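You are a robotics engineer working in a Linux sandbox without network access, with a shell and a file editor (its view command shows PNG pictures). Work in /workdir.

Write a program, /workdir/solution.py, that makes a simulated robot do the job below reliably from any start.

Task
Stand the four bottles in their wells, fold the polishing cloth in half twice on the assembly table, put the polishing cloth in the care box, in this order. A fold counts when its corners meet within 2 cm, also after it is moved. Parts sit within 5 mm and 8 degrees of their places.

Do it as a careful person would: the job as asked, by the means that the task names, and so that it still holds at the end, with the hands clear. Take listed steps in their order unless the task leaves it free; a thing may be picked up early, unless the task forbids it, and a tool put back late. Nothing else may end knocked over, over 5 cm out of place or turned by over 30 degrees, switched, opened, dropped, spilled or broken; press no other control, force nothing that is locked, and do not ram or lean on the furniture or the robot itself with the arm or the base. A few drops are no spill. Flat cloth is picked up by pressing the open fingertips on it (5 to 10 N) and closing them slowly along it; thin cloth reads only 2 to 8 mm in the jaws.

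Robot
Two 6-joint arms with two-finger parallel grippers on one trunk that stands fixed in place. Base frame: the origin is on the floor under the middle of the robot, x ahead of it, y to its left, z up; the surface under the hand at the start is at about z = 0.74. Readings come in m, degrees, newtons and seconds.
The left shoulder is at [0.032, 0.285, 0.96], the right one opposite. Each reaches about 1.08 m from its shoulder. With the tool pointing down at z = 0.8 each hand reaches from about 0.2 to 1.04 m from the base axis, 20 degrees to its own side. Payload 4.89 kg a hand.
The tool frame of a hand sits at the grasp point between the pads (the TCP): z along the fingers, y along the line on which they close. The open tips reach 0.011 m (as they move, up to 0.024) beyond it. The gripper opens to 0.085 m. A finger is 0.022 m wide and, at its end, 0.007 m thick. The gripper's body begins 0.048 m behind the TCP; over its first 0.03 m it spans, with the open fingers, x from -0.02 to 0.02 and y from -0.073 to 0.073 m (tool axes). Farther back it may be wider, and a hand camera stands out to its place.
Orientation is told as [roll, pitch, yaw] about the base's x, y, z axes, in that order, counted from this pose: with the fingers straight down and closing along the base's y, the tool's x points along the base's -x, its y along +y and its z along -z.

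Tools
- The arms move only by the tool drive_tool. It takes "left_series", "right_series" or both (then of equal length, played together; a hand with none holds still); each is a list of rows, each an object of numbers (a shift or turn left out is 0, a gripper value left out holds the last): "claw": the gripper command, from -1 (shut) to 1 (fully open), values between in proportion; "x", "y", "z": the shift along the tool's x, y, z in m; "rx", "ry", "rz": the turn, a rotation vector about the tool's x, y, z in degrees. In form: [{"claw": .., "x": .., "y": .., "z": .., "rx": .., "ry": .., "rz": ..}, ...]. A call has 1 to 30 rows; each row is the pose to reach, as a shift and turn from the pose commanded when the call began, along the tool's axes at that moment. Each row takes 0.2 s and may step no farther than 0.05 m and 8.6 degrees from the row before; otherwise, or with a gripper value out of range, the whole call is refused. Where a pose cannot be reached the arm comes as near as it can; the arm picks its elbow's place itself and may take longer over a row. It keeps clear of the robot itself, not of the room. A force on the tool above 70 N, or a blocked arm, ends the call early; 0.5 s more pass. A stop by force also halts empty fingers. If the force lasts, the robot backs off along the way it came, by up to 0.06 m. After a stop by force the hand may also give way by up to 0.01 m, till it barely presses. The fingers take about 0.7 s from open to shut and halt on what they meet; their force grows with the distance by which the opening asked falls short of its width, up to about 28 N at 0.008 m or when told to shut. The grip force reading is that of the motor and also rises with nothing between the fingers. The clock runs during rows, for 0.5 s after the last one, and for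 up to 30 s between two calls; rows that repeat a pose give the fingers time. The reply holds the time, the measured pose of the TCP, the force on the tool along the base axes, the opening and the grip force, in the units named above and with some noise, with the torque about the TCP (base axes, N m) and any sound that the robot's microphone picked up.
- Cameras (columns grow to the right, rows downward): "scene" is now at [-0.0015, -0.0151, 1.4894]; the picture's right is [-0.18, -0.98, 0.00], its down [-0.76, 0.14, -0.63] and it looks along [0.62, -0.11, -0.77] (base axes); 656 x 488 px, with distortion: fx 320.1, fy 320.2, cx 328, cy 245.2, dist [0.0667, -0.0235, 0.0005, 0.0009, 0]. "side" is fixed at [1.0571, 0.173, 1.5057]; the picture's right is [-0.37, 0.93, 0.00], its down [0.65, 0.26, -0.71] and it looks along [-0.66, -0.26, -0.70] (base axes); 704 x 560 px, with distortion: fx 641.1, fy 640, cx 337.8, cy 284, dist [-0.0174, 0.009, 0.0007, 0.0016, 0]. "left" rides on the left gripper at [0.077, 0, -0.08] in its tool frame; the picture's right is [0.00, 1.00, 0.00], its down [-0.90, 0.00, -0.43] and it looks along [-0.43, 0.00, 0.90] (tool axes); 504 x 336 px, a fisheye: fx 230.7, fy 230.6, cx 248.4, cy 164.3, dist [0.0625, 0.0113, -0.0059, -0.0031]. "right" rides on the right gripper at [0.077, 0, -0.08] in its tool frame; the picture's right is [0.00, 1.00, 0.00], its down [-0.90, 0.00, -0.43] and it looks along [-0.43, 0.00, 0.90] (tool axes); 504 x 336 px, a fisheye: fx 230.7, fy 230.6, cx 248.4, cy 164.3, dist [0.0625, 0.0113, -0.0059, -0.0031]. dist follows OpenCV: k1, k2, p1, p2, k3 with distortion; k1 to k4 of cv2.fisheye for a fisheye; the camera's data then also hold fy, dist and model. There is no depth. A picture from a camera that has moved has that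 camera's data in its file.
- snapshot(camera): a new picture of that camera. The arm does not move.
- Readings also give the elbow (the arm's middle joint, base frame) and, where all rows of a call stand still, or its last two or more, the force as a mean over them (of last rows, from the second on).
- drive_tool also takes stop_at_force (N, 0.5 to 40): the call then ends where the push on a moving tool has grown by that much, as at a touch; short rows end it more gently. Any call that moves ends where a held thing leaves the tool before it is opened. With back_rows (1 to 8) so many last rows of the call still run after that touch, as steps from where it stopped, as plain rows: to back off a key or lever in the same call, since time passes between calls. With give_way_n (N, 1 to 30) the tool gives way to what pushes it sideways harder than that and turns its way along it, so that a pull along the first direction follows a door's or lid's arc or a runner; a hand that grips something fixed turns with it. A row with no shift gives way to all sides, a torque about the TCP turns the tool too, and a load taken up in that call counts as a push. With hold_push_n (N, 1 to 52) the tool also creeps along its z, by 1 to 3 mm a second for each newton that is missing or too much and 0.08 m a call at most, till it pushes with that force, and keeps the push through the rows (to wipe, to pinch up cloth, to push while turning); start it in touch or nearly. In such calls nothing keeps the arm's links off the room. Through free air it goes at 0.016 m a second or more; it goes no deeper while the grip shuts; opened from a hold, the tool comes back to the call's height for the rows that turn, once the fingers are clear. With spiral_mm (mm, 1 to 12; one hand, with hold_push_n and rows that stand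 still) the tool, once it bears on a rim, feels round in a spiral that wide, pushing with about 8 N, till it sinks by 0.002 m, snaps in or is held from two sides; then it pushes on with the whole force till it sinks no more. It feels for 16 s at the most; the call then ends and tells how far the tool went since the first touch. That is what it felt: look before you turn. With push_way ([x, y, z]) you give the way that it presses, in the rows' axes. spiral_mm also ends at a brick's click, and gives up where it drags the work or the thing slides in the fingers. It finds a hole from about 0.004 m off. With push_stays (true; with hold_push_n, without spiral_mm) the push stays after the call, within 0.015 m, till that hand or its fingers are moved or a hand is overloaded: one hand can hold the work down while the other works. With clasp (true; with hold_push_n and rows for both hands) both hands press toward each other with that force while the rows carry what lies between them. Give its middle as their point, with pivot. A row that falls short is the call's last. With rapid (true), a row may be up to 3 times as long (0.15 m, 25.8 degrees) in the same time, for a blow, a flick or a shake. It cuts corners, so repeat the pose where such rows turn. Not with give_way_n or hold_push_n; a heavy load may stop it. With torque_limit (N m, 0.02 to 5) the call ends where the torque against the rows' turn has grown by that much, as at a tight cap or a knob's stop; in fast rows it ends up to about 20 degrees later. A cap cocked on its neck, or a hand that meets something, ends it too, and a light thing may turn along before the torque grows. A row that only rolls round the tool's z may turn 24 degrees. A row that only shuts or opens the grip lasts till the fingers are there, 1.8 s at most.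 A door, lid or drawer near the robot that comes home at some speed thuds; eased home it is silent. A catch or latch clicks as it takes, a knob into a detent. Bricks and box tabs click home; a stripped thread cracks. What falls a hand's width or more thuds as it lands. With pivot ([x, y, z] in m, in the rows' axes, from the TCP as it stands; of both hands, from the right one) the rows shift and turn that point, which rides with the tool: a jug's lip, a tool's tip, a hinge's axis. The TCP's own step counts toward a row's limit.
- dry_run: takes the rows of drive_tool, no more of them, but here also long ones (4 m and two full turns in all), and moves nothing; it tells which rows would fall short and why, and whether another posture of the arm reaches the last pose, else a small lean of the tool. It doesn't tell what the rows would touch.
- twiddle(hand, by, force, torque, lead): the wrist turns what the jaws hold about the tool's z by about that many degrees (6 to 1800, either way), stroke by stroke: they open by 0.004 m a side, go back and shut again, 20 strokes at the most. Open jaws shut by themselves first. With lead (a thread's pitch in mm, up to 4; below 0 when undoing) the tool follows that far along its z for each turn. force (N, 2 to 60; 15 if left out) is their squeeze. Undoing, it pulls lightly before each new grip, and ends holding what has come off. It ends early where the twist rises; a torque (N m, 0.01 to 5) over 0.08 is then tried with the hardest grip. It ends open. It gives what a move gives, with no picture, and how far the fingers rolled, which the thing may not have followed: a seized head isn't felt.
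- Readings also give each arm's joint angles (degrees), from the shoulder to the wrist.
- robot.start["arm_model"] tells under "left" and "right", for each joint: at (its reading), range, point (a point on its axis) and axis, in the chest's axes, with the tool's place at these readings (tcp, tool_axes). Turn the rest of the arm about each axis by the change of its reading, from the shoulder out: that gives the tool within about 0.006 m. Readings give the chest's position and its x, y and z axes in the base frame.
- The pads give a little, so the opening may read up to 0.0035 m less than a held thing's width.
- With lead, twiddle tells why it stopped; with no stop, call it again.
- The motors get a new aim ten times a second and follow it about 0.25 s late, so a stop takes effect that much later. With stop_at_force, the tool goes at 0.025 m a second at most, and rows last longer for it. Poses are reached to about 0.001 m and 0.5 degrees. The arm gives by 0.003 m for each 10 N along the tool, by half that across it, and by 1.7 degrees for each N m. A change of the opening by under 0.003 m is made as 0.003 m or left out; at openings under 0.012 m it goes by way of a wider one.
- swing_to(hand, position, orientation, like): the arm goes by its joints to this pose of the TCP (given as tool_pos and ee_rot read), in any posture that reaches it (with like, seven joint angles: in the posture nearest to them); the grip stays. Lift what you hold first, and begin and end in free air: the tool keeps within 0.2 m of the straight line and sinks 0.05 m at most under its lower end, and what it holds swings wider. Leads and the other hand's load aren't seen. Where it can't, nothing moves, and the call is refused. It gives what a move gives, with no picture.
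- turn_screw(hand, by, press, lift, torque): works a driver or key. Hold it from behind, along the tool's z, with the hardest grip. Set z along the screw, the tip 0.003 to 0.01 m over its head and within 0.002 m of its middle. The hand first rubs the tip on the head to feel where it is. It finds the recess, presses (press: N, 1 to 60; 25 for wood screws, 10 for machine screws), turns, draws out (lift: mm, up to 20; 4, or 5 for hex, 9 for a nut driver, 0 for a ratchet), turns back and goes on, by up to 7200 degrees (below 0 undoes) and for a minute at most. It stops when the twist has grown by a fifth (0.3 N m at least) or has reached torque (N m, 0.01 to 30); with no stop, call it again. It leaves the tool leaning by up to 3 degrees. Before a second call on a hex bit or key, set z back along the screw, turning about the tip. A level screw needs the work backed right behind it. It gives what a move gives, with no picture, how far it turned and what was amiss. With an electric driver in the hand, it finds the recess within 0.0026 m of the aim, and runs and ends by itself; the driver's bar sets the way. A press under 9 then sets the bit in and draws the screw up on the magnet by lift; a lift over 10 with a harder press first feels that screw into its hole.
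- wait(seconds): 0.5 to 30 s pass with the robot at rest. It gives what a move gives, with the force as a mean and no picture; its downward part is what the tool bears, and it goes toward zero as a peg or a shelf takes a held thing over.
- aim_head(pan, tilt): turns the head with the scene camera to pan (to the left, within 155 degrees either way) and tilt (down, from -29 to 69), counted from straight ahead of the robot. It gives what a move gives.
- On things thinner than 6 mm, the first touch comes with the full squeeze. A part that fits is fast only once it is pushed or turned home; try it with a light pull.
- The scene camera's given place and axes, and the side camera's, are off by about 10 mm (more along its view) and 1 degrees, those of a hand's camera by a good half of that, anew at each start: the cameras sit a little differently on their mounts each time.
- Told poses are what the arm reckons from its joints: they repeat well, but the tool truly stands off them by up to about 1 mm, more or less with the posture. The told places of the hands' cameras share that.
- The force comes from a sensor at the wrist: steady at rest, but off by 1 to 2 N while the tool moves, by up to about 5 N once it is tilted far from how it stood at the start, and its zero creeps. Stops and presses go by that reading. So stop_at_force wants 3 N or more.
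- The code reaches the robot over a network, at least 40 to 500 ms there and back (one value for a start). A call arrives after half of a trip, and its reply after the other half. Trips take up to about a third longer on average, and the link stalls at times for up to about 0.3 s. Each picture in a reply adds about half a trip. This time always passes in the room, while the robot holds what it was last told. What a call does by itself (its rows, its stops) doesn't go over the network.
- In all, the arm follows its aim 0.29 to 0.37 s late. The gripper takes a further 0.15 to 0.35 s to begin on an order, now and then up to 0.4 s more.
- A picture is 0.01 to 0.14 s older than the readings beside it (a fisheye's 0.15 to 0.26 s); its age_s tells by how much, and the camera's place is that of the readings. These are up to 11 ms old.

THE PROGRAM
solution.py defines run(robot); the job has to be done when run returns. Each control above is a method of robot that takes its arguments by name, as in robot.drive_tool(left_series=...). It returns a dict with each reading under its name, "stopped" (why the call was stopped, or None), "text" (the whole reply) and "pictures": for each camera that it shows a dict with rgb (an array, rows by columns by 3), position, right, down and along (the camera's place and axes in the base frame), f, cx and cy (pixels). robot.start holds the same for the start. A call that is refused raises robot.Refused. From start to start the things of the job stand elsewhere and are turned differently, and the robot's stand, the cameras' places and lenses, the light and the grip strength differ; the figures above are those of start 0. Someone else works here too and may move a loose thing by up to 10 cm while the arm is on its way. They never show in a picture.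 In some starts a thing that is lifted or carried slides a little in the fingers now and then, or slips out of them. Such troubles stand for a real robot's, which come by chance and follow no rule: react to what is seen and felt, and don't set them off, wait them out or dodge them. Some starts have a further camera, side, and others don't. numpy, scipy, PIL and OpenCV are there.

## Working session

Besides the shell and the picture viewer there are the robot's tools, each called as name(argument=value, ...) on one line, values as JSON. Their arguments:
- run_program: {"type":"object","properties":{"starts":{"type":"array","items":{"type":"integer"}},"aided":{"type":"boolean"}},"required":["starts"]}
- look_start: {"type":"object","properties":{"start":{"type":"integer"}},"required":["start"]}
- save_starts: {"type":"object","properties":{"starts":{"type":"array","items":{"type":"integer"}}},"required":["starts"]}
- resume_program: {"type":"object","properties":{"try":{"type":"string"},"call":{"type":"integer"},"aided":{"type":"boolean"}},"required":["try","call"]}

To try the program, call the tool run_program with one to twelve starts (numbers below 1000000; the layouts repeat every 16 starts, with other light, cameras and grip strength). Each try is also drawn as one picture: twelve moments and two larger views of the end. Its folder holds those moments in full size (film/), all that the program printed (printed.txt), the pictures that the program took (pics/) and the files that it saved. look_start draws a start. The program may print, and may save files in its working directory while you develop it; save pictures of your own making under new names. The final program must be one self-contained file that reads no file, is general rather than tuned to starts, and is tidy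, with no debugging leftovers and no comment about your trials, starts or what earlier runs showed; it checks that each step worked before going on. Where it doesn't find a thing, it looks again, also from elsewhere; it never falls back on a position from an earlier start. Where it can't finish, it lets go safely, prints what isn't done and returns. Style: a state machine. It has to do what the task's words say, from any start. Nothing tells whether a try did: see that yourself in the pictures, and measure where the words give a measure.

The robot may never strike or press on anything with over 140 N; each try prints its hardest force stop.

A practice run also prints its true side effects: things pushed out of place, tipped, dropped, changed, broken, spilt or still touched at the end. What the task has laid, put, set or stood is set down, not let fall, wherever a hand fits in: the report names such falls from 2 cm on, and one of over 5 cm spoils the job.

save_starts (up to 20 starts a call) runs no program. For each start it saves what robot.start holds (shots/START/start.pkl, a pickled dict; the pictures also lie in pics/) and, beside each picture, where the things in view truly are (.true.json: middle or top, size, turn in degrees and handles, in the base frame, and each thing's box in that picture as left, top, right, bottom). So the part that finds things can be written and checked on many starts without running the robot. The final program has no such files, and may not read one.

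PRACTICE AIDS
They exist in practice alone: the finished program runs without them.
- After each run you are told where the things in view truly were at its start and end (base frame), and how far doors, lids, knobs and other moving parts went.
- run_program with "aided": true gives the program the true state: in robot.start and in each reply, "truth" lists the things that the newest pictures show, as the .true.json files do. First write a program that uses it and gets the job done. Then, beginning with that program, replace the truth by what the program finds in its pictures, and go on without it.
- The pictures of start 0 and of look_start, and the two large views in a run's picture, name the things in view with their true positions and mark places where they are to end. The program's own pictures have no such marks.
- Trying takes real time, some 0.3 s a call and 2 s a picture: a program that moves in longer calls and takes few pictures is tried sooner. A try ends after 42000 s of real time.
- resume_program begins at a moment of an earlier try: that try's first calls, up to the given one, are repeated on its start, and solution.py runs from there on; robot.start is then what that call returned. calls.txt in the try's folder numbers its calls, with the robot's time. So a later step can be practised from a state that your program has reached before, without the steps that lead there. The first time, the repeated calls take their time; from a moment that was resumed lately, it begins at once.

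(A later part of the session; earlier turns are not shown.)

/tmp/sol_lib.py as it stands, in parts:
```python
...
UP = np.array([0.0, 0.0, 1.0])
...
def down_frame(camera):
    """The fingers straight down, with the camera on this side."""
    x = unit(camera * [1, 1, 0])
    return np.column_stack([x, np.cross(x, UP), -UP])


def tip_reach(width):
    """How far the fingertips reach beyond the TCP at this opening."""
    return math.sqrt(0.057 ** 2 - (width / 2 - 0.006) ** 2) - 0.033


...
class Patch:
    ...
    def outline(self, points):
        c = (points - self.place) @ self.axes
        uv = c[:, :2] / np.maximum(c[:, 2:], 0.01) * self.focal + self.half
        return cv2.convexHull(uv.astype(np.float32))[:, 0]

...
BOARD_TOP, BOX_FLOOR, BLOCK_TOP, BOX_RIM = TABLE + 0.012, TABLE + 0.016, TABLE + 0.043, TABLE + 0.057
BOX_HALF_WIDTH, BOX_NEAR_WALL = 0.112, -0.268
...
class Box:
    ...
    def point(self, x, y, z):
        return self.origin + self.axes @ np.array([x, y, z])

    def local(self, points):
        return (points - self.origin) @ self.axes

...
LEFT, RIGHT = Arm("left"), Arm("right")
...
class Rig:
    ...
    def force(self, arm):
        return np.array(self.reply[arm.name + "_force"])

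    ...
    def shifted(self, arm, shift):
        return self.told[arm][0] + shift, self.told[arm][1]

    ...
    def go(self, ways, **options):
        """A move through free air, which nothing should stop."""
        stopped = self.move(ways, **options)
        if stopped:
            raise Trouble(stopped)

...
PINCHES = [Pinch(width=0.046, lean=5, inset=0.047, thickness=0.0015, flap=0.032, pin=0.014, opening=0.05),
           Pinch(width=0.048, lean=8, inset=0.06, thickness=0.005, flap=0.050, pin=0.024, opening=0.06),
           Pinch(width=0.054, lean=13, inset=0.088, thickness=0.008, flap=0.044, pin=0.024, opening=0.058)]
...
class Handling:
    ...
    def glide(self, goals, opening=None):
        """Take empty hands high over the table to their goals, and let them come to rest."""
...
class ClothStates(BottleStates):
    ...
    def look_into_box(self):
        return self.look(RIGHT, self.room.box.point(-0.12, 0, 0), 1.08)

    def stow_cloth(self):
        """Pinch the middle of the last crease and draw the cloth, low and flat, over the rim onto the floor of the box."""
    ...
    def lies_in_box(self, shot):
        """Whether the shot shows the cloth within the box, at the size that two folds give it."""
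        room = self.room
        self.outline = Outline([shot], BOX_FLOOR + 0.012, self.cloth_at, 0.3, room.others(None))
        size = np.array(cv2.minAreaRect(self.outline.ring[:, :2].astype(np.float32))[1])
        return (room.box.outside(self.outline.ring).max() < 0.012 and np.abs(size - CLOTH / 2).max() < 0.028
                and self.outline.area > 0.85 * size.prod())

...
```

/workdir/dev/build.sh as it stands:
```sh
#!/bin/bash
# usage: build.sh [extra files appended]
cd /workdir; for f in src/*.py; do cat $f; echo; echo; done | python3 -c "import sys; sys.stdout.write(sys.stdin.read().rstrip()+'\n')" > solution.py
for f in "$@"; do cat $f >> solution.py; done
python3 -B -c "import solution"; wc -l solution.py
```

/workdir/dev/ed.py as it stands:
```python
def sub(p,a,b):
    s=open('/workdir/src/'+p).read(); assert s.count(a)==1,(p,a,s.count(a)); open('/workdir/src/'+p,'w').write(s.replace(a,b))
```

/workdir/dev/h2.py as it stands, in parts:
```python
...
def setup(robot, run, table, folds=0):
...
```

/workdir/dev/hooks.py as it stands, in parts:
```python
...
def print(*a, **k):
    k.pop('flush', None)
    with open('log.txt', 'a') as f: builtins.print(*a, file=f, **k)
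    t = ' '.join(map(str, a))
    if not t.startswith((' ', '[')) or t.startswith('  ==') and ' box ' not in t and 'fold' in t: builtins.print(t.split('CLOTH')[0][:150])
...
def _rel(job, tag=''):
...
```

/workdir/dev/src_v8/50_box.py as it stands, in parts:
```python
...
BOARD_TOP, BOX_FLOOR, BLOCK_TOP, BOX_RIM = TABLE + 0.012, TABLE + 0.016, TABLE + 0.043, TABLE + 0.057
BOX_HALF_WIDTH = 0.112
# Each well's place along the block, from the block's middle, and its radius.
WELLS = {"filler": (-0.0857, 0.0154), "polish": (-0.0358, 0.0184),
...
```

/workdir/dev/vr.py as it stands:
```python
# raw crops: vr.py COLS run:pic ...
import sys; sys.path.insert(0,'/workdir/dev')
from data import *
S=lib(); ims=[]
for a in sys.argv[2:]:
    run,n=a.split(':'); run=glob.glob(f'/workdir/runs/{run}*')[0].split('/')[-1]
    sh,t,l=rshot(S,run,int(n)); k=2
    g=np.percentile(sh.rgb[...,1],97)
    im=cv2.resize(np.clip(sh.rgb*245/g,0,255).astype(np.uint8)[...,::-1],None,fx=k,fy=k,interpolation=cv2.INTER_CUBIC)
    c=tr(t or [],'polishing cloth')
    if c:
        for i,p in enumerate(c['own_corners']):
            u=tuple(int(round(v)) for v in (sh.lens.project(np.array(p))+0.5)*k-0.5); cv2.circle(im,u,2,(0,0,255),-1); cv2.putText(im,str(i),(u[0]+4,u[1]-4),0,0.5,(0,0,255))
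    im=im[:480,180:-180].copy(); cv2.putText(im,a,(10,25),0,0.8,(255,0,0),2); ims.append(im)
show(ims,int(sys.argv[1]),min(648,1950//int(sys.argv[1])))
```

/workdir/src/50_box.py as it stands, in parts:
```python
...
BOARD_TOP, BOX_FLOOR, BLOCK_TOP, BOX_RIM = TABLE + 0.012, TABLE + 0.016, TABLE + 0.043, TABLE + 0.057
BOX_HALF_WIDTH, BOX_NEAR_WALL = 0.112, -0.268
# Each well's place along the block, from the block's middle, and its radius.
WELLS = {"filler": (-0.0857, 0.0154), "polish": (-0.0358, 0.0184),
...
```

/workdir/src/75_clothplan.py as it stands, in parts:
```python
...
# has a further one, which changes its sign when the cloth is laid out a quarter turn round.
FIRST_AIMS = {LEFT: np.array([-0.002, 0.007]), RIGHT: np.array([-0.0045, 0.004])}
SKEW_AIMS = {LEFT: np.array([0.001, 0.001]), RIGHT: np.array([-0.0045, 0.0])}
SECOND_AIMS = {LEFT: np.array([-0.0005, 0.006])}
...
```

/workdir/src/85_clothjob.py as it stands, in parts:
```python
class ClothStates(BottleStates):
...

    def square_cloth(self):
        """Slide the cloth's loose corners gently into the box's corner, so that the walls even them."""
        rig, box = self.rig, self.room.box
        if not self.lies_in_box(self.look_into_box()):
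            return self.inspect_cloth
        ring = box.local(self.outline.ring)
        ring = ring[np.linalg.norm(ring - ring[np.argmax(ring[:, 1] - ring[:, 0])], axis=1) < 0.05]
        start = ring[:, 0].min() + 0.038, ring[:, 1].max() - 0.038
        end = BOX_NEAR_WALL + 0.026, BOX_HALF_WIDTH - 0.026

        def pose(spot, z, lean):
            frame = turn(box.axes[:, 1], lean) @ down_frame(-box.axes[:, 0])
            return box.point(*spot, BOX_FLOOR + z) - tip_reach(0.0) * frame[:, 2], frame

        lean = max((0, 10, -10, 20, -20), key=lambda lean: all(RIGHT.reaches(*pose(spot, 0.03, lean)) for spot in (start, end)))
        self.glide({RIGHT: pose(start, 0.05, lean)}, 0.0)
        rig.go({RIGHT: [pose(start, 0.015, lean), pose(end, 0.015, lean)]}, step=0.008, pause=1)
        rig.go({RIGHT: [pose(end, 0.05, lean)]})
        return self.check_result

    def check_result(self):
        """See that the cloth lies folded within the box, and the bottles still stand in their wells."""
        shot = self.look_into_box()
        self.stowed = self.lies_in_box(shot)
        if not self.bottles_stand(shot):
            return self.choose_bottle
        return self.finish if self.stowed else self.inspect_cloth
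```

```bash
cd /workdir; for r in 080 081; do for d in runs/${r}_start*; do echo -n "${d#runs/} "; grep "== box" $d/log.txt | sed 's/CLOTH.*//; s/  == box//' | tr '\n' '|'; echo; done; done; sed -n '/find_cloth/,$p' runs/081_start183/log.txt | cut -c1-230 | head -70
```

```text
080_start169  c0-c1 [ 2. -2. 20.] c3-c1 [ 5.  2. 12.] c2-c1 [4. 0. 7.] max 5 | c0-c1 [ 0. -1. 22.] c3-c1 [ 5.  0. 13.] c2-c1 [ 4. -1.  6.] max 5 |
080_start170  c0-c1 [-4. -8. 20.] c3-c1 [ 5.  0. 12.] c2-c1 [6. 0. 6.] max 13 | c0-c1 [-5. -1. 22.] c3-c1 [ 6.  0. 12.] c2-c1 [6. 0. 6.] max 11 |
080_start171  c0-c1 [-2. -7. 20.] c3-c1 [ 4.  4. 12.] c2-c1 [-4.  5.  5.] max 13 | c0-c1 [-1.  0. 18.] c3-c1 [ 5.  3. 12.] c2-c1 [-2.  2.  6.] max 7 |
080_start172  c0-c1 [-11.   1.  19.] c3-c1 [ 0.  9. 13.] c2-c1 [1. 6. 7.] max 14 | c0-c1 [-12.   4.  26.] c3-c1 [ 0.  5. 14.] c2-c1 [1. 5. 4.] max 13 |
080_start173  c0-c1 [-8. -9. 21.] c3-c1 [ 2. -2. 12.] c2-c1 [5. 1. 6.] max 16 | c0-c1 [-9. -1. 20.] c3-c1 [ 2.  0. 12.] c2-c1 [5. 0. 6.] max 14 |
080_start174  c2-c1 [-14.   9.  11.] c3-c1 [ 0. 16.  8.] c0-c1 [8. 5. 5.] max 22 | c2-c1 [-13.  12.  12.] c3-c1 [ 4. 12.  9.] c0-c1 [9. 3. 5.] max 24 |
080_start175  c0-c1 [-2. -7. 22.] c3-c1 [ 7.  0. 12.] c2-c1 [3. 1. 6.] max 11 | c0-c1 [-4. -1. 22.] c3-c1 [ 6.  0. 14.] c2-c1 [3. 0. 8.] max 10 |
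080_start176  c0-c1 [ 0. -8. 21.] c3-c1 [ 7.  4. 12.] c2-c1 [3. 6. 5.] max 14 | c0-c1 [-1. -1. 21.] c3-c1 [ 7.  3. 11.] c2-c1 [4. 3. 5.] max 9 |
080_start177 
080_start178  c0-c1 [-3. -6. 21.] c3-c1 [ 6.  1. 12.] c2-c1 [4. 0. 6.] max 11 | c0-c1 [-5.  0. 20.] c3-c1 [ 5.  0. 12.] c2-c1 [2. 0. 6.] max 10 |
080_start179  c0-c1 [ 2. -8. 18.] c3-c1 [11.  0. 11.] c2-c1 [3. 3. 5.] max 12 | c0-c1 [ 0. -1. 19.] c3-c1 [10.  0. 13.] c2-c1 [3. 0. 7.] max 10 |
080_start180  c0-c1 [ 3.  0. 20.] c3-c1 [ 8. 10. 12.] c2-c1 [ 3. 10.  5.] max 13 | c0-c1 [ 2.  4. 18.] c3-c1 [ 8.  5. 11.] c2-c1 [3. 4. 6.] max 9 |
081_start174  c0-c1 [-11. -13.  21.] c3-c1 [ 4. -4. 12.] c2-c1 [ 4. -4.  6.] max 17 | c0-c1 [-16.  -9.  27.] c3-c1 [-1.  0. 16.] c2-c1 [ 0.  0. 10.] max 18 |
081_start177  c0-c1 [-12.  -3.  20.] c3-c1 [ 1.  2. 11.] c2-c1 [4. 1. 5.] max 16 | c0-c1 [-12.  -9.  27.] c3-c1 [-1.  0. 11.] c2-c1 [3. 0. 5.] max 17 |
081_start181  c0-c1 [-4. -5. 22.] c3-c1 [ 0.  7. 12.] c2-c1 [ 1. 10.  5.] max 16 | c0-c1 [-1. -5. 27.] c3-c1 [ 0.  5. 15.] c2-c1 [8. 5. 8.] max 13 |
081_start182  c0-c1 [ -9. -12.  17.] c3-c1 [ 2. -2. 11.] c2-c1 [-1.  4.  6.] max 18 | c0-c1 [ -5. -13.  18.] c3-c1 [ 1. -1. 11.] c2-c1 [5. 1. 6.] max 17 |
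081_start183  c0-c3 [-18.   0.  21.] c1-c3 [ 0. 13. 13.] c2-c3 [-5.  5.  5.] max 22 | c0-c3 [ -7. -11.  20.] c1-c3 [ 9.  6. 15.] c2-c3 [-5.  5.  5.] max 23 |
081_start184  c0-c1 [-3. -8. 21.] c3-c1 [ 7.  1. 13.] c2-c1 [6. 6. 5.] max 17 | c0-c1 [  0. -13.  30.] c3-c1 [ 4.  0. 17.] c2-c1 [12.  0.  8.] max 18 |
081_start185  c0-c1 [ 1. -2. 21.] c3-c1 [10.  4. 12.] c2-c1 [4. 2. 6.] max 11 | c0-c1 [ 1. -1. 22.] c3-c1 [ 4.  5. 15.] c2-c1 [1. 3. 6.] max 7 |
081_start186  c0-c1 [ 6.  8. 18.] c3-c1 [11. 17. 11.] c2-c1 [0. 8. 5.] max 20 | c0-c1 [ 0. 23. 31.] c3-c1 [ 1. 24. 10.] c2-c1 [0. 8. 6.] max 24 |
081_start187  c0-c1 [-11. -11.  20.] c3-c1 [ 4.  0. 12.] c2-c1 [ 3. -3.  6.] max 19 | c0-c1 [-10. -16.  28.] c3-c1 [-1.  0. 16.] c2-c1 [-1. -1.  7.] max 19 |
081_start188  c0-c1 [ 1. -6. 23.] c3-c1 [ 2.  0. 13.] c2-c1 [7. 9. 5.] max 16 | c0-c1 [ 0. -2. 17.] c3-c1 [ 0.  0. 11.] c2-c1 [11.  6.  5.] max 14 |
081_start189  c0-c1 [-3. -5. 21.] c3-c1 [ 4. -3. 12.] c2-c1 [ 3. -2.  6.] max 7 | c0-c1 [-8. -1. 22.] c3-c1 [-5.  0. 17.] c2-c1 [1. 0. 7.] max 9 |
081_start191  c0-c1 [-1. -3. 21.] c3-c1 [ 4.  8. 12.] c2-c1 [ 4. 12.  4.] max 16 | c0-c1 [ 0. -2. 26.] c3-c1 [ 1.  8. 14.] c2-c1 [7. 8. 8.] max 12 |
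[ 1361 real, t 226.9, call 94, pic 32] find_cloth 
[ 1379 real, t 231.1, call 97, pic 34] inspect_cloth 
    seen None area 0.0188 CLOTH (618 59 4) (591 -42 2) (462 35 3) (678 -58 12) open 0.22 top 0.822
[ 1396 real, t 235.7, call 100, pic 36] spread_cloth 
    pinch call 107 pic 38 l(475 20 26)F(-2.1 -0.8 9.4)w6.5 r(657 -52 24)F(-1.7 -1.1 8.6)w2.9 CLOTH (618 60 4) (591 -42 2) (463 36 2) (679 -55 12) open 0.20 top 0.822
    carry call 108 pic 38 l(325 127 350)F(-0.2 -0.1 0.5)w6.1 r(322 -68 349)F(0.3 0.3 -0.3)w2.9 CLOTH (229 -86 77) (272 120 47) (324 148 325) (323 -88 335) open 0.16 top 1.111
      play {'stop_at_force': 3} l(326 161 351)F(0.3 -0.4 0.5)w6.1 r(324 -102 349)F(-0.4 0.9 -0.2)w2.9 stopped in row 9 (left hand): the force on the tool changed by as much
    carry call 110 pic 38 l(681 160 32)F(0.1 -0.4 0.7)w6.1 r(679 -101 30)F(-0.7 0.3 -0.1)w2.9 CLOTH (421 -169 3) (392 153 3) (680 181 7) (679 -121 17) open 0.85 top 0.787
    release call 112 pic 38  CLOTH (419 -169 3) (392 153 3) (700 183 3) (727 -132 3) open 0.99 top 0.750
[ 1690 real, t 262.0, call 112, pic 38] inspect_cloth 
    seen ('(421 -166) (728 -130) (702 180) (391 153)', array([309., 311., 312., 320.])) area 0.0966 CLOTH (419 -169 3) (392 153 3) (700 183 3) (727 -132 3) open 0.99 top 0.750
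[ 1704 real, t 264.7, call 115, pic 40] first_fold 
    pinch call 121 pic 42 l(695 131 26)F(-1.1 0.0 10.9)w4.7 r(712 -86 26)F(-2.5 -0.4 11.7)w7.6 CLOTH (428 -160 3) (419 161 3) (700 177 30) (731 -121 9) open 0.92 top 0.770
    carry call 122 pic 42 l(553 123 141)F(0.6 -2.8 0.2)w4.3 r(569 -99 140)F(-1.1 2.2 0.0)w4.0 CLOTH (428 -160 3) (419 161 3) (556 170 143) (586 -137 134) open 0.54 top 0.884
    carry call 125 pic 44 l(458 123 36)F(-1.9 -12.5 0.2)w4.3 r(432 -104 35)F(0.1 10.8 0.3)w4.0 CLOTH (428 -160 3) (420 160 3) (456 170 35) (450 -140 36) open 0.50 top 0.778
  == fold1 c2-c1 [ 4. 12.  4.] c3-c0 [-18.  21.   7.] max 28 CLOTH (429 -161 3) (418 160 3) (422 172 7) (411 -140 10) open 0.54 top 0.761
    lower [array([418., 162.]), array([ 430., -159.])]
[ 2080 real, t 292.8, call 127, pic 44] inspect_cloth 
    seen None area 0.0516 CLOTH (429 -161 3) (418 160 3) (422 172 7) (411 -140 10) open 0.54 top 0.761
[ 2098 real, t 295.1, call 130, pic 46] drag_cloth 
      play {'stop_at_force': 3} l(447 143 31)F(0.1 0.6 2.4)w29.9 stopped in row 16 (left hand): the force on the tool changed by as muc
    carry call 139 pic 46 l(758 -144 480)F(-0.5 0.3 -2.1)w4.3 CLOTH (819 -223 70) (877 -175 216) (753 -123 451) (797 -142 200) open 0.11 top 1.214
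    carry call 140 pic 46 l(520 273 35)F(0.6 -0.7 0.6)w4.3 CLOTH (758 -74 12) (733 120 13) (490 291 26) (620 129 3) open 0.50 top 0.776
    release call 142 pic 46  CLOTH (759 -74 11) (733 120 13) (497 296 23) (620 129 3) open 0.50 top 0.776
[ 2504 real, t 331.5, call 142, pic 46] inspect_cloth 
    seen None area 0.0446 CLOTH (759 -74 11) (733 120 13) (497 296 23) (620 129 3) open 0.50 top 0.776
[ 2543 real, t 338.3, call 148, pic 50] spread_cloth 
    pinch call 156 pic 52 l(507 273 24)F(-2.0 -0.2 7.5)w4.3 r(712 125 26)F(-1.1 -0.2 7.0)w4.0 CLOTH (760 -74 11) (735 124 11) (497 291 27) (620 129 3) open 0.48 top 0.776
    carry call 157 pic 52 l(324 155 347)F(0.7 0.8 -0.5)w4.3 r(325 -94 352)F(0.0 0.5 -0.3)w2.5 CLOTH (378 -100 26) (325 -116 339) (323 176 350) (281 176 76) open 0.14 top 1.090
      play {'stop_at_force': 3} l(324 164 348)F(-0.4 -2.5 0.3)w4.3 r(324 -104 351)F(-0.4 2.7 -0.2)w2.5 stopped in row 5 (left hand): the force on the tool changed by as much
    carry call 159 pic 52 l(679 164 32)F(-1.0 -2.2 -0.1)w4.3 r(681 -104 33)F(-0.9 2.4 0.2)w2.5 CLOTH (378 -128 3) (681 -126 20) (678 185 35) (411 191 3) open 0.90 top 0.775
    release call 161 pic 52  CLOTH (380 -128 3) (697 -124 12) (683 182 29) (411 191 3) open 0.93 top 0.771
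[ 2824 real, t 363.4, call 161, pic 52] inspect_cloth 
    seen None area 0.0895 CLOTH (380 -128 3) (697 -124 12) (683 182 29) (411 191 3) open 0.93 top 0.771
[ 2838 real, t 366.1, call 164, pic 54] smooth_cloth 
[ 2947 real, t 378.6, call 170, pic 54] inspect_cloth 
    seen ('(395 -120) (714 -157) (764 152) (450 193)', array([321., 313., 317., 318.])) area 0.0956 CLOTH (392 -122 3) (711 -158 9) (754 150 11) (449 193 3) open 0.99 top 0.754
[ 2961 real, t 381.2, call 173, pic 56] first_fold 
    pinch call 179 pic 58 l(733 111 26)F(-2.3 1.3 13.7)w7.6 r(699 -110 26)F(-1.6 0.0 7.5)w5.8 CLOTH (410 -129 3) (720 -143 3) (748 145 15) (460 188 3) open 0.93 top 0.760
    carry call 180 pic 58 l(597 131 141)F(0.1 0.1 -0.1)w4.7 r(559 -92 141)F(-0.6 -0.1 0.2)w4.3 CLOTH (410 -129 3) (586 -128 127) (621 166 125) (460 188 3) open 0.56 top 0.875
    carry call 183 pic 60 l(466 148 33)F(0.0 -2.4 -0.1)w4.3 r(444 -85 33)F(-2.3 0.3 0.7)w4.3 CLOTH (410 -129 3) (476 -120 32) (496 182 23) (459 188 3) open 0.50 top 0.772
  == fold1 c2-c3 [-7. -1.  5.] c1-c0 [6. 2. 6.] max 7 CLOTH (410 -128 3) (416 -126 9) (450 187 8) (457 188 3) open 0.52 top 0.761
    lower [array([459., 189.]), array([ 412., -129.])]
[ 3272 real, t 407.4, call 185, pic 60] inspect_cloth 
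    seen ('(414 -125) (571 -137) (611 173) (450 188)', array([157., 313., 161., 315.])) area 0.0497 CLOTH (410 -128 3) (416 -126 9) (450 187 8) (457 188 3) open 0.52 top 0.761
[ 3288 real, t 409.7, call 188, pic 62] second_fold 
    pinch call 195 pic 63 l(475 -116 28)F(-0.2 3.8 13.3)w10.4 CLOTH (418 -127 14) (424 -126 20) (444 168 8) (451 169 3) open 0.48 top 0.768
    carry call 196 pic 63 l(489 17 140)F(-0.3 0.0 -0.3)w7.6 CLOTH (427 12 127) (437 4 133) (444 161 8) (451 162 3) open 0.30 top 0.881
    carry call 198 pic 64 l(499 121 44)F(0.0 -0.2 0.4)w7.6 CLOTH (438 109 42) (447 107 46) (444 161 8) (451 163 3) open 0.27 top 0.807
  == fold2 c0-c3 [-12. -16.  19.] c1-c3 [ 0. -1. 14.] c2-c3 [-7. -1.  4.] max 20 CLOTH (439 147 22) (451 162 17) (444 162 7) (451 163 3) open 0.27 top 0.779
    lower [array([445., 163.])]
[ 3501 real, t 435.8, call 200, pic 64] inspect_cloth 
    seen ('(424 5) (586 -4) (606 152) (444 162)', array([162., 157., 162., 159.])) area 0.0259 CLOTH (439 147 22) (451 162 17) (444 162 7) (451 163 3) open 0.27 top 0.779
[ 3513 real, t 440.1, call 203, pic 66] check_box 
[ 3530 real, t 448.2, call 206, pic 67] stow_cloth 
    pinch call 211 pic 68 r(519 13 31)F(1.3 4.3 13.9)w15.8 CLOTH (438 129 23) (449 146 17) (443 145 7) (450 146 3) open 0.24 top 0.781
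    carry call 212 pic 68 r(492 -466 86)F(0.2 1.2 0.5)w13.7 CLOTH (404 -370 41) (419 -363 32) (414 -371 24) (419 -376 19) open 0.20 top 0.835
    carry call 213 pic 68 r(492 -477 67)F(-0.2 0.4 0.4)w13.7 CLOTH (405 -370 42) (419 -363 32) (414 -371 24) (419 -376 19) open 0.22 top 0.814
  ==  c0-c3 [-18.   0.  21.] c1-c3 [ 0. 13. 13.] c2-c3 [-5.  5.  5.] max 22 CLOTH (401 -376 40) (419 -363 32) (414 -371 24) (419 -376 19) open 0.27 top 0.791
[ 3685 real, t 468.7, call 215, pic 68] square_cloth 
      sq r(559 -435 239)F(0.8 0.7 -0.9)w85.3 CLOTH (401 -376 40) (419 -363 32) (414 -371 24) (419 -376 19) open 0.27 top 0.791 [0.484, -0.452, 0.769] [0.484, -0.435, 0.756]
    rect [170. 174.] area 0.0266 outside -0.0145 True
  == box c0-c3 [-18.   0.  21.] c1-c3 [ 0. 13. 13.] c2-c3 [-5.  5.  5.] max 22 CLOTH (401 -376 40) (419 -363 32) (414 -371 24) (419 -376 19) open 0.27 top 0.791
      sq r(439 -401 92)F(-0.1 0.2 0.4)w0.0 CLOTH (401 -376 40) (419 -363 32) (414 -371 24) (419 -376 19) open 0.27 top 0.791 [0.484, -0.452, 0.769] [0.484, -0.435, 0.756]
      sq r(397 -351 57)F(1.2 -1.2 1.3)w0.0 CLOTH (371 -342 39) (387 -325 34) (374 -326 23) (379 -331 18) open 0.26 top 0.790 [0.446, -0.404, 0.769] [0.484, -0.435, 0.756]
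      sq r(396 -351 91)F(-0.3 0.6 -0.6)w0.0 CLOTH (371 -342 39) (387 -325 34) (373 -326 24) (378 -331 19) open 0.26 top 0.791 [0.447, -0.405, 0.769] [0.484, -0.435, 0.756]
[ 3769 real, t 478.4, call 220, pic 69] check_result 
    rect [166. 171.] area 0.0263 outside 0.0025 True
  == box c0-c3 [ -7. -11.  20.] c1-c3 [ 9.  6. 15.] c2-c3 [-5.  5.  5.] max 23 CLOTH (371 -342 39) (387 -325 34) (373 -326 24) (378 -331 19) open 0.26 top 0.791
[ 3783 real, t 481.1, call 222, pic 70] finish 
```

```bash
cd /workdir; A=""; for s in 174 186 187 184 183 185; do n=$(ls runs/081_start$s/p*_right.pkl | tail -1 | sed 's/.*\/p0*\([0-9]*\)_.*/\1/'); A="$A 081_start$s:$((n-1)) 081_start$s:$n"; done; python3 dev/vr.py 4 $A
```

```text
(no output)
```

View /workdir/view/m.png

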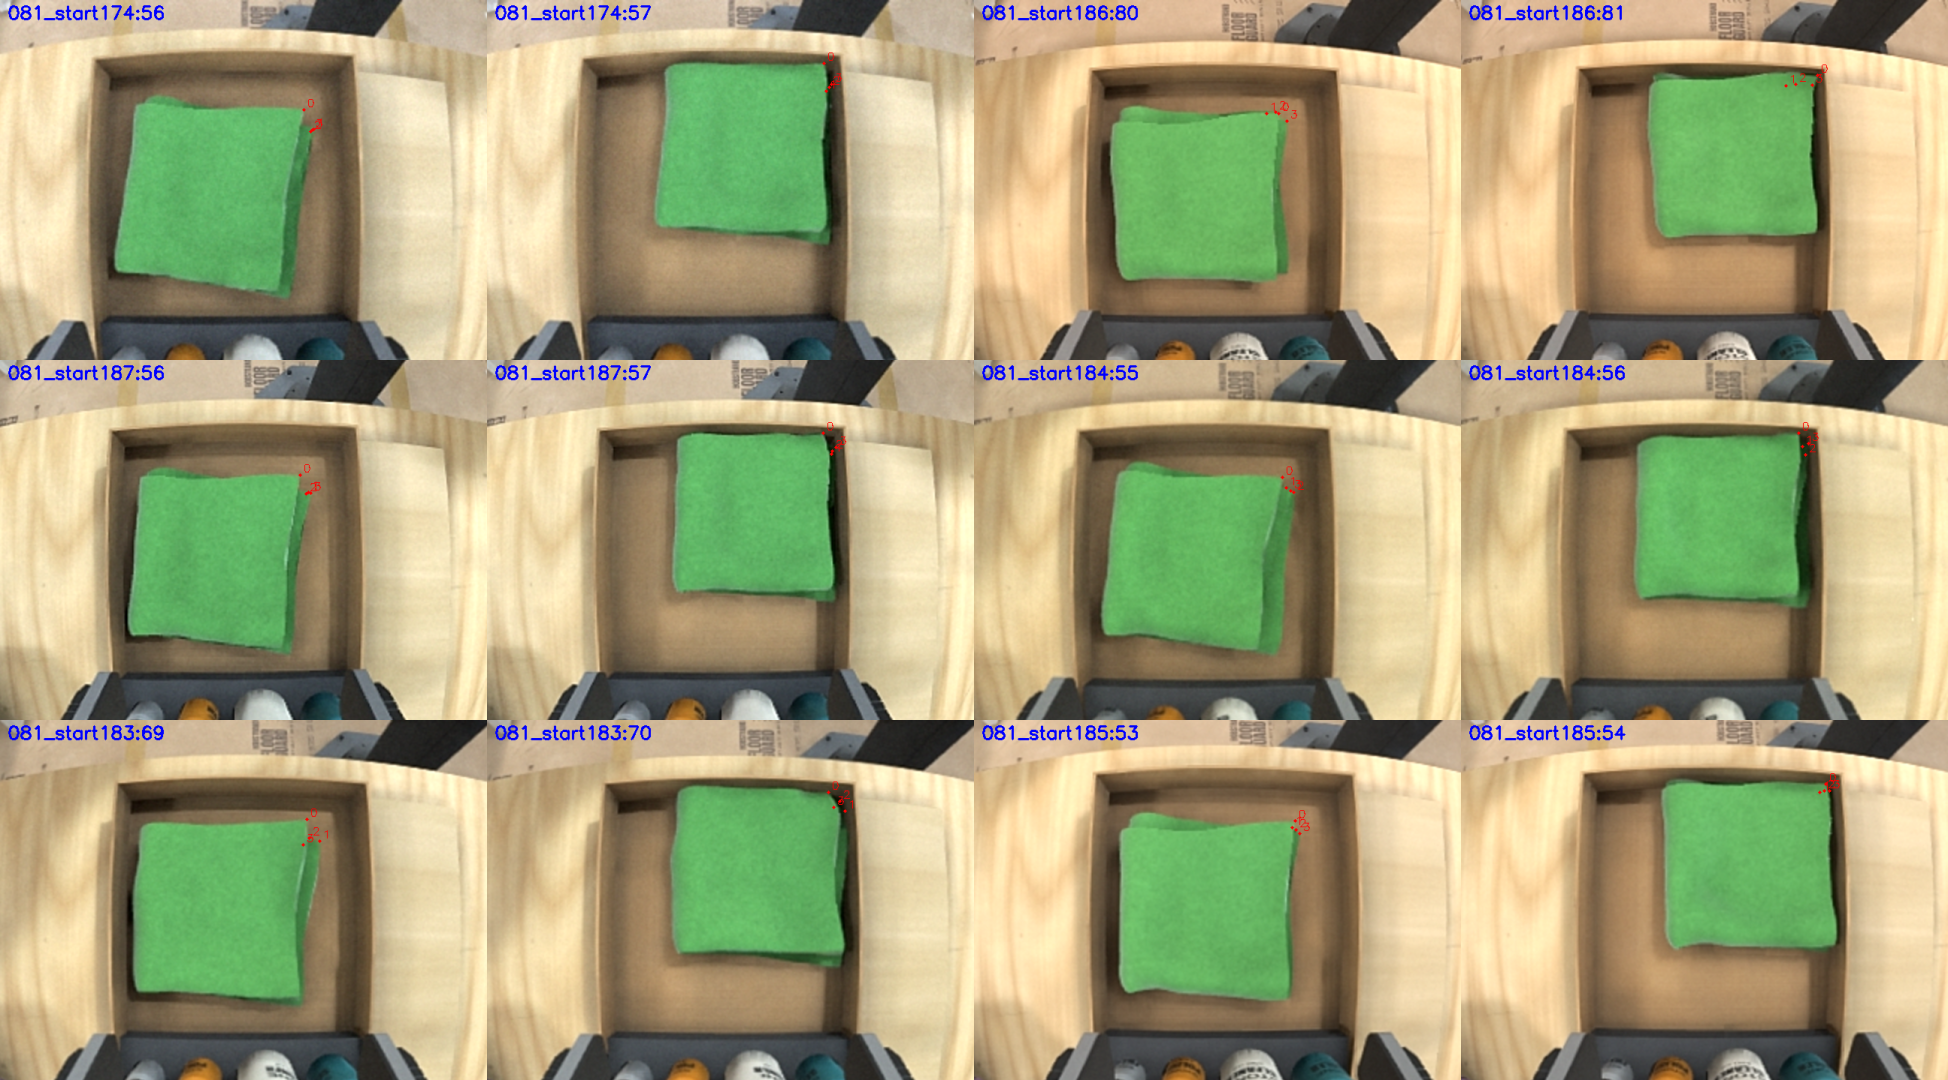

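```bash
cd /workdir; cat > /tmp/e4.py <<'EOF'
import sys; sys.path.insert(0,'dev')
from ed import sub
s=open('src/85_clothjob.py').read(); o=open('dev/src_v8/85_clothjob.py').read()
def span(t): return t.index('    def square_cloth(self):'), t.index('    def check_result(self):')
a,b=span(s); c,d=span(o)
open('src/85_clothjob.py','w').write(s[:a]+o[c:d]+s[b:])
sub('50_box.py', 'BOX_HALF_WIDTH, BOX_NEAR_WALL = 0.112, -0.268\n', 'BOX_HALF_WIDTH = 0.112\n')
sub('75_clothplan.py', 'RIGHT: np.array([-0.0045, 0.004])}', 'RIGHT: np.array([-0.006, 0.004])}')
sub('75_clothplan.py', 'RIGHT: np.array([-0.0045, 0.0])}', 'RIGHT: np.array([-0.0035, 0.0])}')
EOF
python3 /tmp/e4.py; cat dev/h2.py; sed -n 200,222p runs/081_start183/calls.txt | cut -c1-150; grep -n "check_box\|stow_cloth\|square_cloth" runs/081_start187/log.txt runs/081_start186/log.txt runs/081_start174/log.txt runs/081_start177/log.txt
```

```text
# ======== harness: resume from any run
import glob
def setup(robot, run, table, folds=0):
    job = Job(robot); rig, room = job.rig, job.room
    F, T = pickle.load(open(sorted(glob.glob('/workdir/runs/%s/p0*.pkl' % run))[5], 'rb'))[3:]
    for arm in SIDES: rig.fix[arm], rig.tint[arm] = F[arm.name], T[arm.name]
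    rig.rest(); rig.told = {arm: rig.pose(arm) for arm in (LEFT, RIGHT)}
    if _truth(rig, 'polishing cloth') is None: rig.picture(LEFT)
    job.cloth_at = at(_truth(rig, 'polishing cloth')['centre'], 0)
    room.box = room.board = Box((table[0] - 0.074, table[1] - 0.195), 0.0); job.folds = folds
    P = room.grid.points(TABLE); room.table = (abs(P[..., 0] - table[0]) < 0.39) & (abs(P[..., 1] - table[1]) < 0.75)
    room.bottles = {k.name: Bottle(k, room.box.well(k), UP) for k in KINDS}
    return job
def cl(job, tag, arms=None): print('  %-6s' % tag, 'pic %d' % _N[0], _hands(job.rig, arms or job.pinching), _cloth(job.rig)[6:-20])
def pics(job, tag, arms):
    for arm in arms: job.rig.picture(arm)
    cl(job, tag, arms)
def true_corners(job):
    C = np.array(_truth(job.rig, 'polishing cloth')['own_corners']) * [1, 1, 0]; m = C.mean(0)
    return np.array([C[np.argmax((C - m) @ d)] for d in ([-1, -1, 0], [1, -1, 0], [1, 1, 0], [-1, 1, 0])])
def _claim():
    import os
    for f in sorted(glob.glob('/workdir/dev/queue/*.q')):
        try: os.rename(f, f + '.done')
        except OSError: continue
        s = open(f + '.done').read(); print('QUEUE', os.path.basename(f), time.strftime('%H:%M:%S')); exec(s, globals()); return
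    raise SystemExit('no queue')
def run(robot):
    _claim(); PROG(robot); print('END', time.strftime('%H:%M:%S'))
def fold1(robot, run, table, shift=0.0):
    job = setup(robot, run, table); job.corners = true_corners(job); PINCHES[0].inset += shift; job.first_fold(); return job
def steps(job, state, n):
    for _ in range(n): state = state()
    return state
def fold12(robot, run, table, shift=0.0):
    job = fold1(robot, run, table, shift); steps(job, job.inspect_cloth, 2); return job
def stow(robot, run, table, corners, split=True, square=True):
    job = setup(robot, run, table, 2); job.corners = np.array([at(c, 0) for c in corners]) / 1000
    carry = job.carry
    def c2(ways, **o):
        _rel(job, 'before')
        for w in ways[RIGHT]:
            carry({RIGHT: [w]}, **o)
            if _truth(job.rig, 'polishing cloth') is None: job.rig.picture(RIGHT)
            _rel(job, 'leg')
    if split: job.carry = c2
    s = job.stow_cloth()
    if square: s(); job.look_into_box(); _rel(job, 'END')
    return job
C58 = [(465, -21), (629, -8), (632, 145), (472, 138)]
200 435.8 s drive_tool
201 440.1 s drive_tool
202 440.4 s snapshot
203 440.8 s snapshot
204 444.7 s drive_tool
205 448.2 s drive_tool
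206 448.5 s snapshot
207 452.6 s drive_tool
208 452.9 s snapshot
209 454.1 s drive_tool
210 455.6 s drive_tool
211 457.6 s drive_tool
212 463.3 s drive_tool
213 464.6 s drive_tool
214 467.3 s drive_tool
215 468.7 s drive_tool
216 470.8 s drive_tool
217 471.0 s snapshot
218 473.5 s drive_tool
219 477.4 s drive_tool
220 478.4 s drive_tool
221 481.1 s drive_tool
222 481.3 s snapshot
runs/081_start187/log.txt:88:[ 2312 real, t 339.8, call 158, pic 53] check_box 
runs/081_start187/log.txt:89:[ 2340 real, t 347.6, call 161, pic 54] stow_cloth 
runs/081_start187/log.txt:94:[ 2612 real, t 367.7, call 170, pic 55] square_cloth 
runs/081_start186/log.txt:149:[ 3656 real, t 657.2, call 248, pic 77] check_box 
runs/081_start186/log.txt:150:[ 3678 real, t 666.0, call 251, pic 78] stow_cloth 
runs/081_start186/log.txt:155:[ 4005 real, t 688.5, call 260, pic 79] square_cloth 
runs/081_start174/log.txt:88:[ 2510 real, t 385.0, call 157, pic 53] check_box 
runs/081_start174/log.txt:89:[ 2543 real, t 393.5, call 160, pic 54] stow_cloth 
runs/081_start174/log.txt:94:[ 2852 real, t 415.6, call 169, pic 55] square_cloth 
runs/081_start177/log.txt:88:[ 2404 real, t 352.9, call 157, pic 53] check_box 
runs/081_start177/log.txt:89:[ 2431 real, t 361.3, call 160, pic 54] stow_cloth 
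runs/081_start177/log.txt:94:[ 2745 real, t 383.2, call 169, pic 55] square_cloth 
```

```bash
cd /workdir; grep seen runs/081_start187/log.txt | tail -1 | cut -c1-120; cat >> dev/h2.py <<'EOF'
C187 = [(0, 0)]
def sq(job, legs, z=0.015, inset=(0.04, 0.035)):
    rig, box = job.rig, job.room.box
    job.lies_in_box(job.look_into_box())
    ring = box.local(job.outline.ring)
    left = ring[ring[:, 0] < ring[:, 0].min() + 0.05, 1].max(); near = ring[ring[:, 1] > left - 0.05, 0].min()
    frame = down_frame(-box.axes[:, 0])
    def pose(x, y, z): return box.point(x, y, BOX_FLOOR + z) - tip_reach(0.0) * frame[:, 2], frame
    x0, y0 = near + inset[0], left - inset[1]; yw = BOX_HALF_WIDTH - inset[1]
    job.glide({RIGHT: pose(x0, y0, 0.05)}, 0.0)
    rig.go({RIGHT: [pose(x0, y0, z)]}, step=0.008, pause=1); print('F', rig.force(RIGHT)); _rel(job, 'fold down')
    for dx, dy, *zz in legs:
        rig.go({RIGHT: [pose(x0 + dx, yw + dy, *(zz or [z]))]}, step=0.008, pause=1); _rel(job, 'fold leg %s %s F%s' % (dx, dy, rig.force(RIGHT).round(1)))
    rig.go({RIGHT: [rig.shifted(RIGHT, 0.035 * UP)]}, pause=2); _rel(job, 'fold END')
def stow2(robot, run, table, split=False):
    job = setup(robot, run, table, 2)
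    import re
    line = [l for l in open('/workdir/runs/%s/log.txt' % run) if 'seen (' in l][-1]
    job.corners = np.array([[float(a), float(b), 0] for a, b in re.findall(r'\((-?\d+) (-?\d+)\)', line)[:4]]) / 1000
    carry = job.carry
    def c2(ways, **o):
        for w in ways[RIGHT]:
            carry({RIGHT: [w]}, **o); _rel(job, 'fold leg')
    if split: job.carry = c2
    job.stow_cloth(); _rel(job, 'fold stowed')
    return job
EOF
mkdir -p dev/queue; rm -f dev/queue/*.q
cat > dev/queue/a1.q <<'EOF'
def PROG(robot):
    job = stow2(robot, '081_start187', (0.71, -0.09), True); sq(job, [(0, -0.005), (0, 0.009), (0.01, 0.009), (0.02, 0.009)])
EOF
cat > dev/queue/a2.q <<'EOF'
def PROG(robot):
    PINCHES[2].inset = 0.070
    job = stow2(robot, '081_start187', (0.71, -0.09)); sq(job, [(0.02, -0.005), (0.028, 0.009)])
EOF
cat > dev/queue/a3.q <<'EOF'
def PROG(robot):
    PINCHES[2].inset = 0.104
    job = stow2(robot, '081_start187', (0.71, -0.09)); sq(job, [(0, 0.005), (0.0, 0.005, 0.02), (0.015, 0.009, 0.02)])
EOF
dev/build.sh dev/hooks.py dev/h2.py
```

```text
    seen ('(457 159) (622 166) (625 321) (465 312)', array([164., 155., 160., 153.])) area 0.0254 CLOTH (470 306 23) (46
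2565 solution.py
```

resume_program(try="081_start187", call=161, aided=true)

```text
start 187: the program crashed; ended at 348 s after 0 calls; force stops 0; side effects: none; picture: runs/082_start187/film.png
truly, at the start (base frame, m): sealer bottle middle [0.676, -0.107, 0.806], turned 94.0 degrees; cleaner bottle middle [0.567, 0.052, 0.765], turned 178.0 degrees; polish bottle middle [0.401, 0.009, 0.757], turned 0.0 degrees; filler bottle middle [0.563, -0.137, 0.793], turned 61.0 degrees; polishing cloth middle [0.539, 0.174, 0.765], its own corners [[0.616, 0.23, 0.744], [0.548, 0.15, 0.742], [0.468, 0.272, 0.744], [0.622, 0.099, 0.751]], 21% lying open; assembly table top [0.71, -0.09, 0.74], turned -90.0 degrees; care box top [0.484, -0.285, 0.756], turned -90.0 degrees; care box middle [0.52, -0.285, 0.774], turned -90.0 degrees; care kit board middle [0.52, -0.23, 0.746], turned -90.0 degrees
truly, at the end (base frame, m): sealer bottle middle [0.637, -0.203, 0.81], turned 104.0 degrees; cleaner bottle middle [0.637, -0.262, 0.818], turned 106.0 degrees; polish bottle middle [0.637, -0.32, 0.803], turned -176.0 degrees; filler bottle middle [0.637, -0.37, 0.797], turned 71.0 degrees; polishing cloth middle [0.541, 0.235, 0.753], its own corners [[0.47, 0.306, 0.763], [0.464, 0.31, 0.743], [0.466, 0.312, 0.748], [0.467, 0.312, 0.755]], 27% lying open; assembly table top [0.71, -0.09, 0.74], turned -90.0 degrees; care box top [0.484, -0.285, 0.756], turned -90.0 degrees; care box middle [0.52, -0.285, 0.774], turned -90.0 degrees; care kit board middle [0.52, -0.23, 0.746], turned -90.0 degrees; purple t-shirt middle [0.687, -0.658, 0.784], its own corners (two of the hem, then the upper outer ends) [[0.695, -0.752, 0.743], [0.669, -0.648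, 0.742], [0.816, -0.739, 0.752], [0.628, -0.727, 0.741]], the middle of its top edge [0.719, -0.548, 0.745], 12% lying open
QUEUE a1.q 14:47:08
Traceback (most recent call last):
  File "solution.py", line 2518, in run
    _claim(); PROG(robot); print('END', time.strftime('%H:%M:%S'))
              ~~~~^^^^^^^
  File "<string>", line 2, in PROG
  File "solution.py", line 2555, in stow2
    job = setup(robot, run, table, 2)
  File "solution.py", line 2495, in setup
    for arm in SIDES: rig.fix[arm], rig.tint[arm] = F[arm.name], T[arm.name]
                                                    ~^^^^^^^^^^
KeyError: 'left'
```

resume_program(try="081_start187", call=161, aided=true)

```text
start 187: the program crashed; ended at 348 s after 0 calls; force stops 0; side effects: none; picture: runs/083_start187/film.png
truly, at the start (base frame, m): sealer bottle middle [0.676, -0.107, 0.806], turned 94.0 degrees; cleaner bottle middle [0.567, 0.052, 0.765], turned 178.0 degrees; polish bottle middle [0.401, 0.009, 0.757], turned 0.0 degrees; filler bottle middle [0.563, -0.137, 0.793], turned 61.0 degrees; polishing cloth middle [0.539, 0.174, 0.765], its own corners [[0.616, 0.23, 0.744], [0.548, 0.15, 0.742], [0.468, 0.272, 0.744], [0.622, 0.099, 0.751]], 21% lying open; assembly table top [0.71, -0.09, 0.74], turned -90.0 degrees; care box top [0.484, -0.285, 0.756], turned -90.0 degrees; care box middle [0.52, -0.285, 0.774], turned -90.0 degrees; care kit board middle [0.52, -0.23, 0.746], turned -90.0 degrees
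truly, at the end (base frame, m): sealer bottle middle [0.637, -0.203, 0.81], turned 104.0 degrees; cleaner bottle middle [0.637, -0.262, 0.818], turned 106.0 degrees; polish bottle middle [0.637, -0.32, 0.803], turned -176.0 degrees; filler bottle middle [0.637, -0.37, 0.797], turned 71.0 degrees; polishing cloth middle [0.541, 0.235, 0.753], its own corners [[0.47, 0.306, 0.763], [0.464, 0.31, 0.743], [0.466, 0.312, 0.748], [0.467, 0.312, 0.755]], 27% lying open; assembly table top [0.71, -0.09, 0.74], turned -90.0 degrees; care box top [0.484, -0.285, 0.756], turned -90.0 degrees; care box middle [0.52, -0.285, 0.774], turned -90.0 degrees; care kit board middle [0.52, -0.23, 0.746], turned -90.0 degrees; purple t-shirt middle [0.687, -0.658, 0.784], its own corners (two of the hem, then the upper outer ends) [[0.695, -0.752, 0.743], [0.669, -0.648, 0.742], [0.816, -0.739, 0.752], [0.628, -0.727, 0.741]], the middle of its top edge [0.719, -0.548, 0.745], 12% lying open
QUEUE a2.q 14:48:22
Traceback (most recent call last):
  File "solution.py", line 2518, in run
    _claim(); PROG(robot); print('END', time.strftime('%H:%M:%S'))
              ~~~~^^^^^^^
  File "<string>", line 3, in PROG
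  File "solution.py", line 2555, in stow2
    job = setup(robot, run, table, 2)
  File "solution.py", line 2495, in setup
    for arm in SIDES: rig.fix[arm], rig.tint[arm] = F[arm.name], T[arm.name]
                                                    ~^^^^^^^^^^
KeyError: 'left'
```

resume_program(try="081_start187", call=161, aided=true)

```text
start 187: the program crashed; ended at 348 s after 0 calls; force stops 0; side effects: none; picture: runs/084_start187/film.png
truly, at the start (base frame, m): sealer bottle middle [0.676, -0.107, 0.806], turned 94.0 degrees; cleaner bottle middle [0.567, 0.052, 0.765], turned 178.0 degrees; polish bottle middle [0.401, 0.009, 0.757], turned 0.0 degrees; filler bottle middle [0.563, -0.137, 0.793], turned 61.0 degrees; polishing cloth middle [0.539, 0.174, 0.765], its own corners [[0.616, 0.23, 0.744], [0.548, 0.15, 0.742], [0.468, 0.272, 0.744], [0.622, 0.099, 0.751]], 21% lying open; assembly table top [0.71, -0.09, 0.74], turned -90.0 degrees; care box top [0.484, -0.285, 0.756], turned -90.0 degrees; care box middle [0.52, -0.285, 0.774], turned -90.0 degrees; care kit board middle [0.52, -0.23, 0.746], turned -90.0 degrees
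truly, at the end (base frame, m): sealer bottle middle [0.637, -0.203, 0.81], turned 104.0 degrees; cleaner bottle middle [0.637, -0.262, 0.818], turned 106.0 degrees; polish bottle middle [0.637, -0.32, 0.803], turned -176.0 degrees; filler bottle middle [0.637, -0.37, 0.797], turned 71.0 degrees; polishing cloth middle [0.541, 0.235, 0.753], its own corners [[0.47, 0.306, 0.763], [0.464, 0.31, 0.743], [0.466, 0.312, 0.748], [0.467, 0.312, 0.755]], 27% lying open; assembly table top [0.71, -0.09, 0.74], turned -90.0 degrees; care box top [0.484, -0.285, 0.756], turned -90.0 degrees; care box middle [0.52, -0.285, 0.774], turned -90.0 degrees; care kit board middle [0.52, -0.23, 0.746], turned -90.0 degrees; purple t-shirt middle [0.687, -0.658, 0.784], its own corners (two of the hem, then the upper outer ends) [[0.695, -0.752, 0.743], [0.669, -0.648, 0.742], [0.816, -0.739, 0.752], [0.628, -0.727, 0.741]], the middle of its top edge [0.719, -0.548, 0.745], 12% lying open
QUEUE a3.q 14:49:34
Traceback (most recent call last):
  File "solution.py", line 2518, in run
    _claim(); PROG(robot); print('END', time.strftime('%H:%M:%S'))
              ~~~~^^^^^^^
  File "<string>", line 3, in PROG
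  File "solution.py", line 2555, in stow2
    job = setup(robot, run, table, 2)
  File "solution.py", line 2495, in setup
    for arm in SIDES: rig.fix[arm], rig.tint[arm] = F[arm.name], T[arm.name]
                                                    ~^^^^^^^^^^
KeyError: 'left'
```

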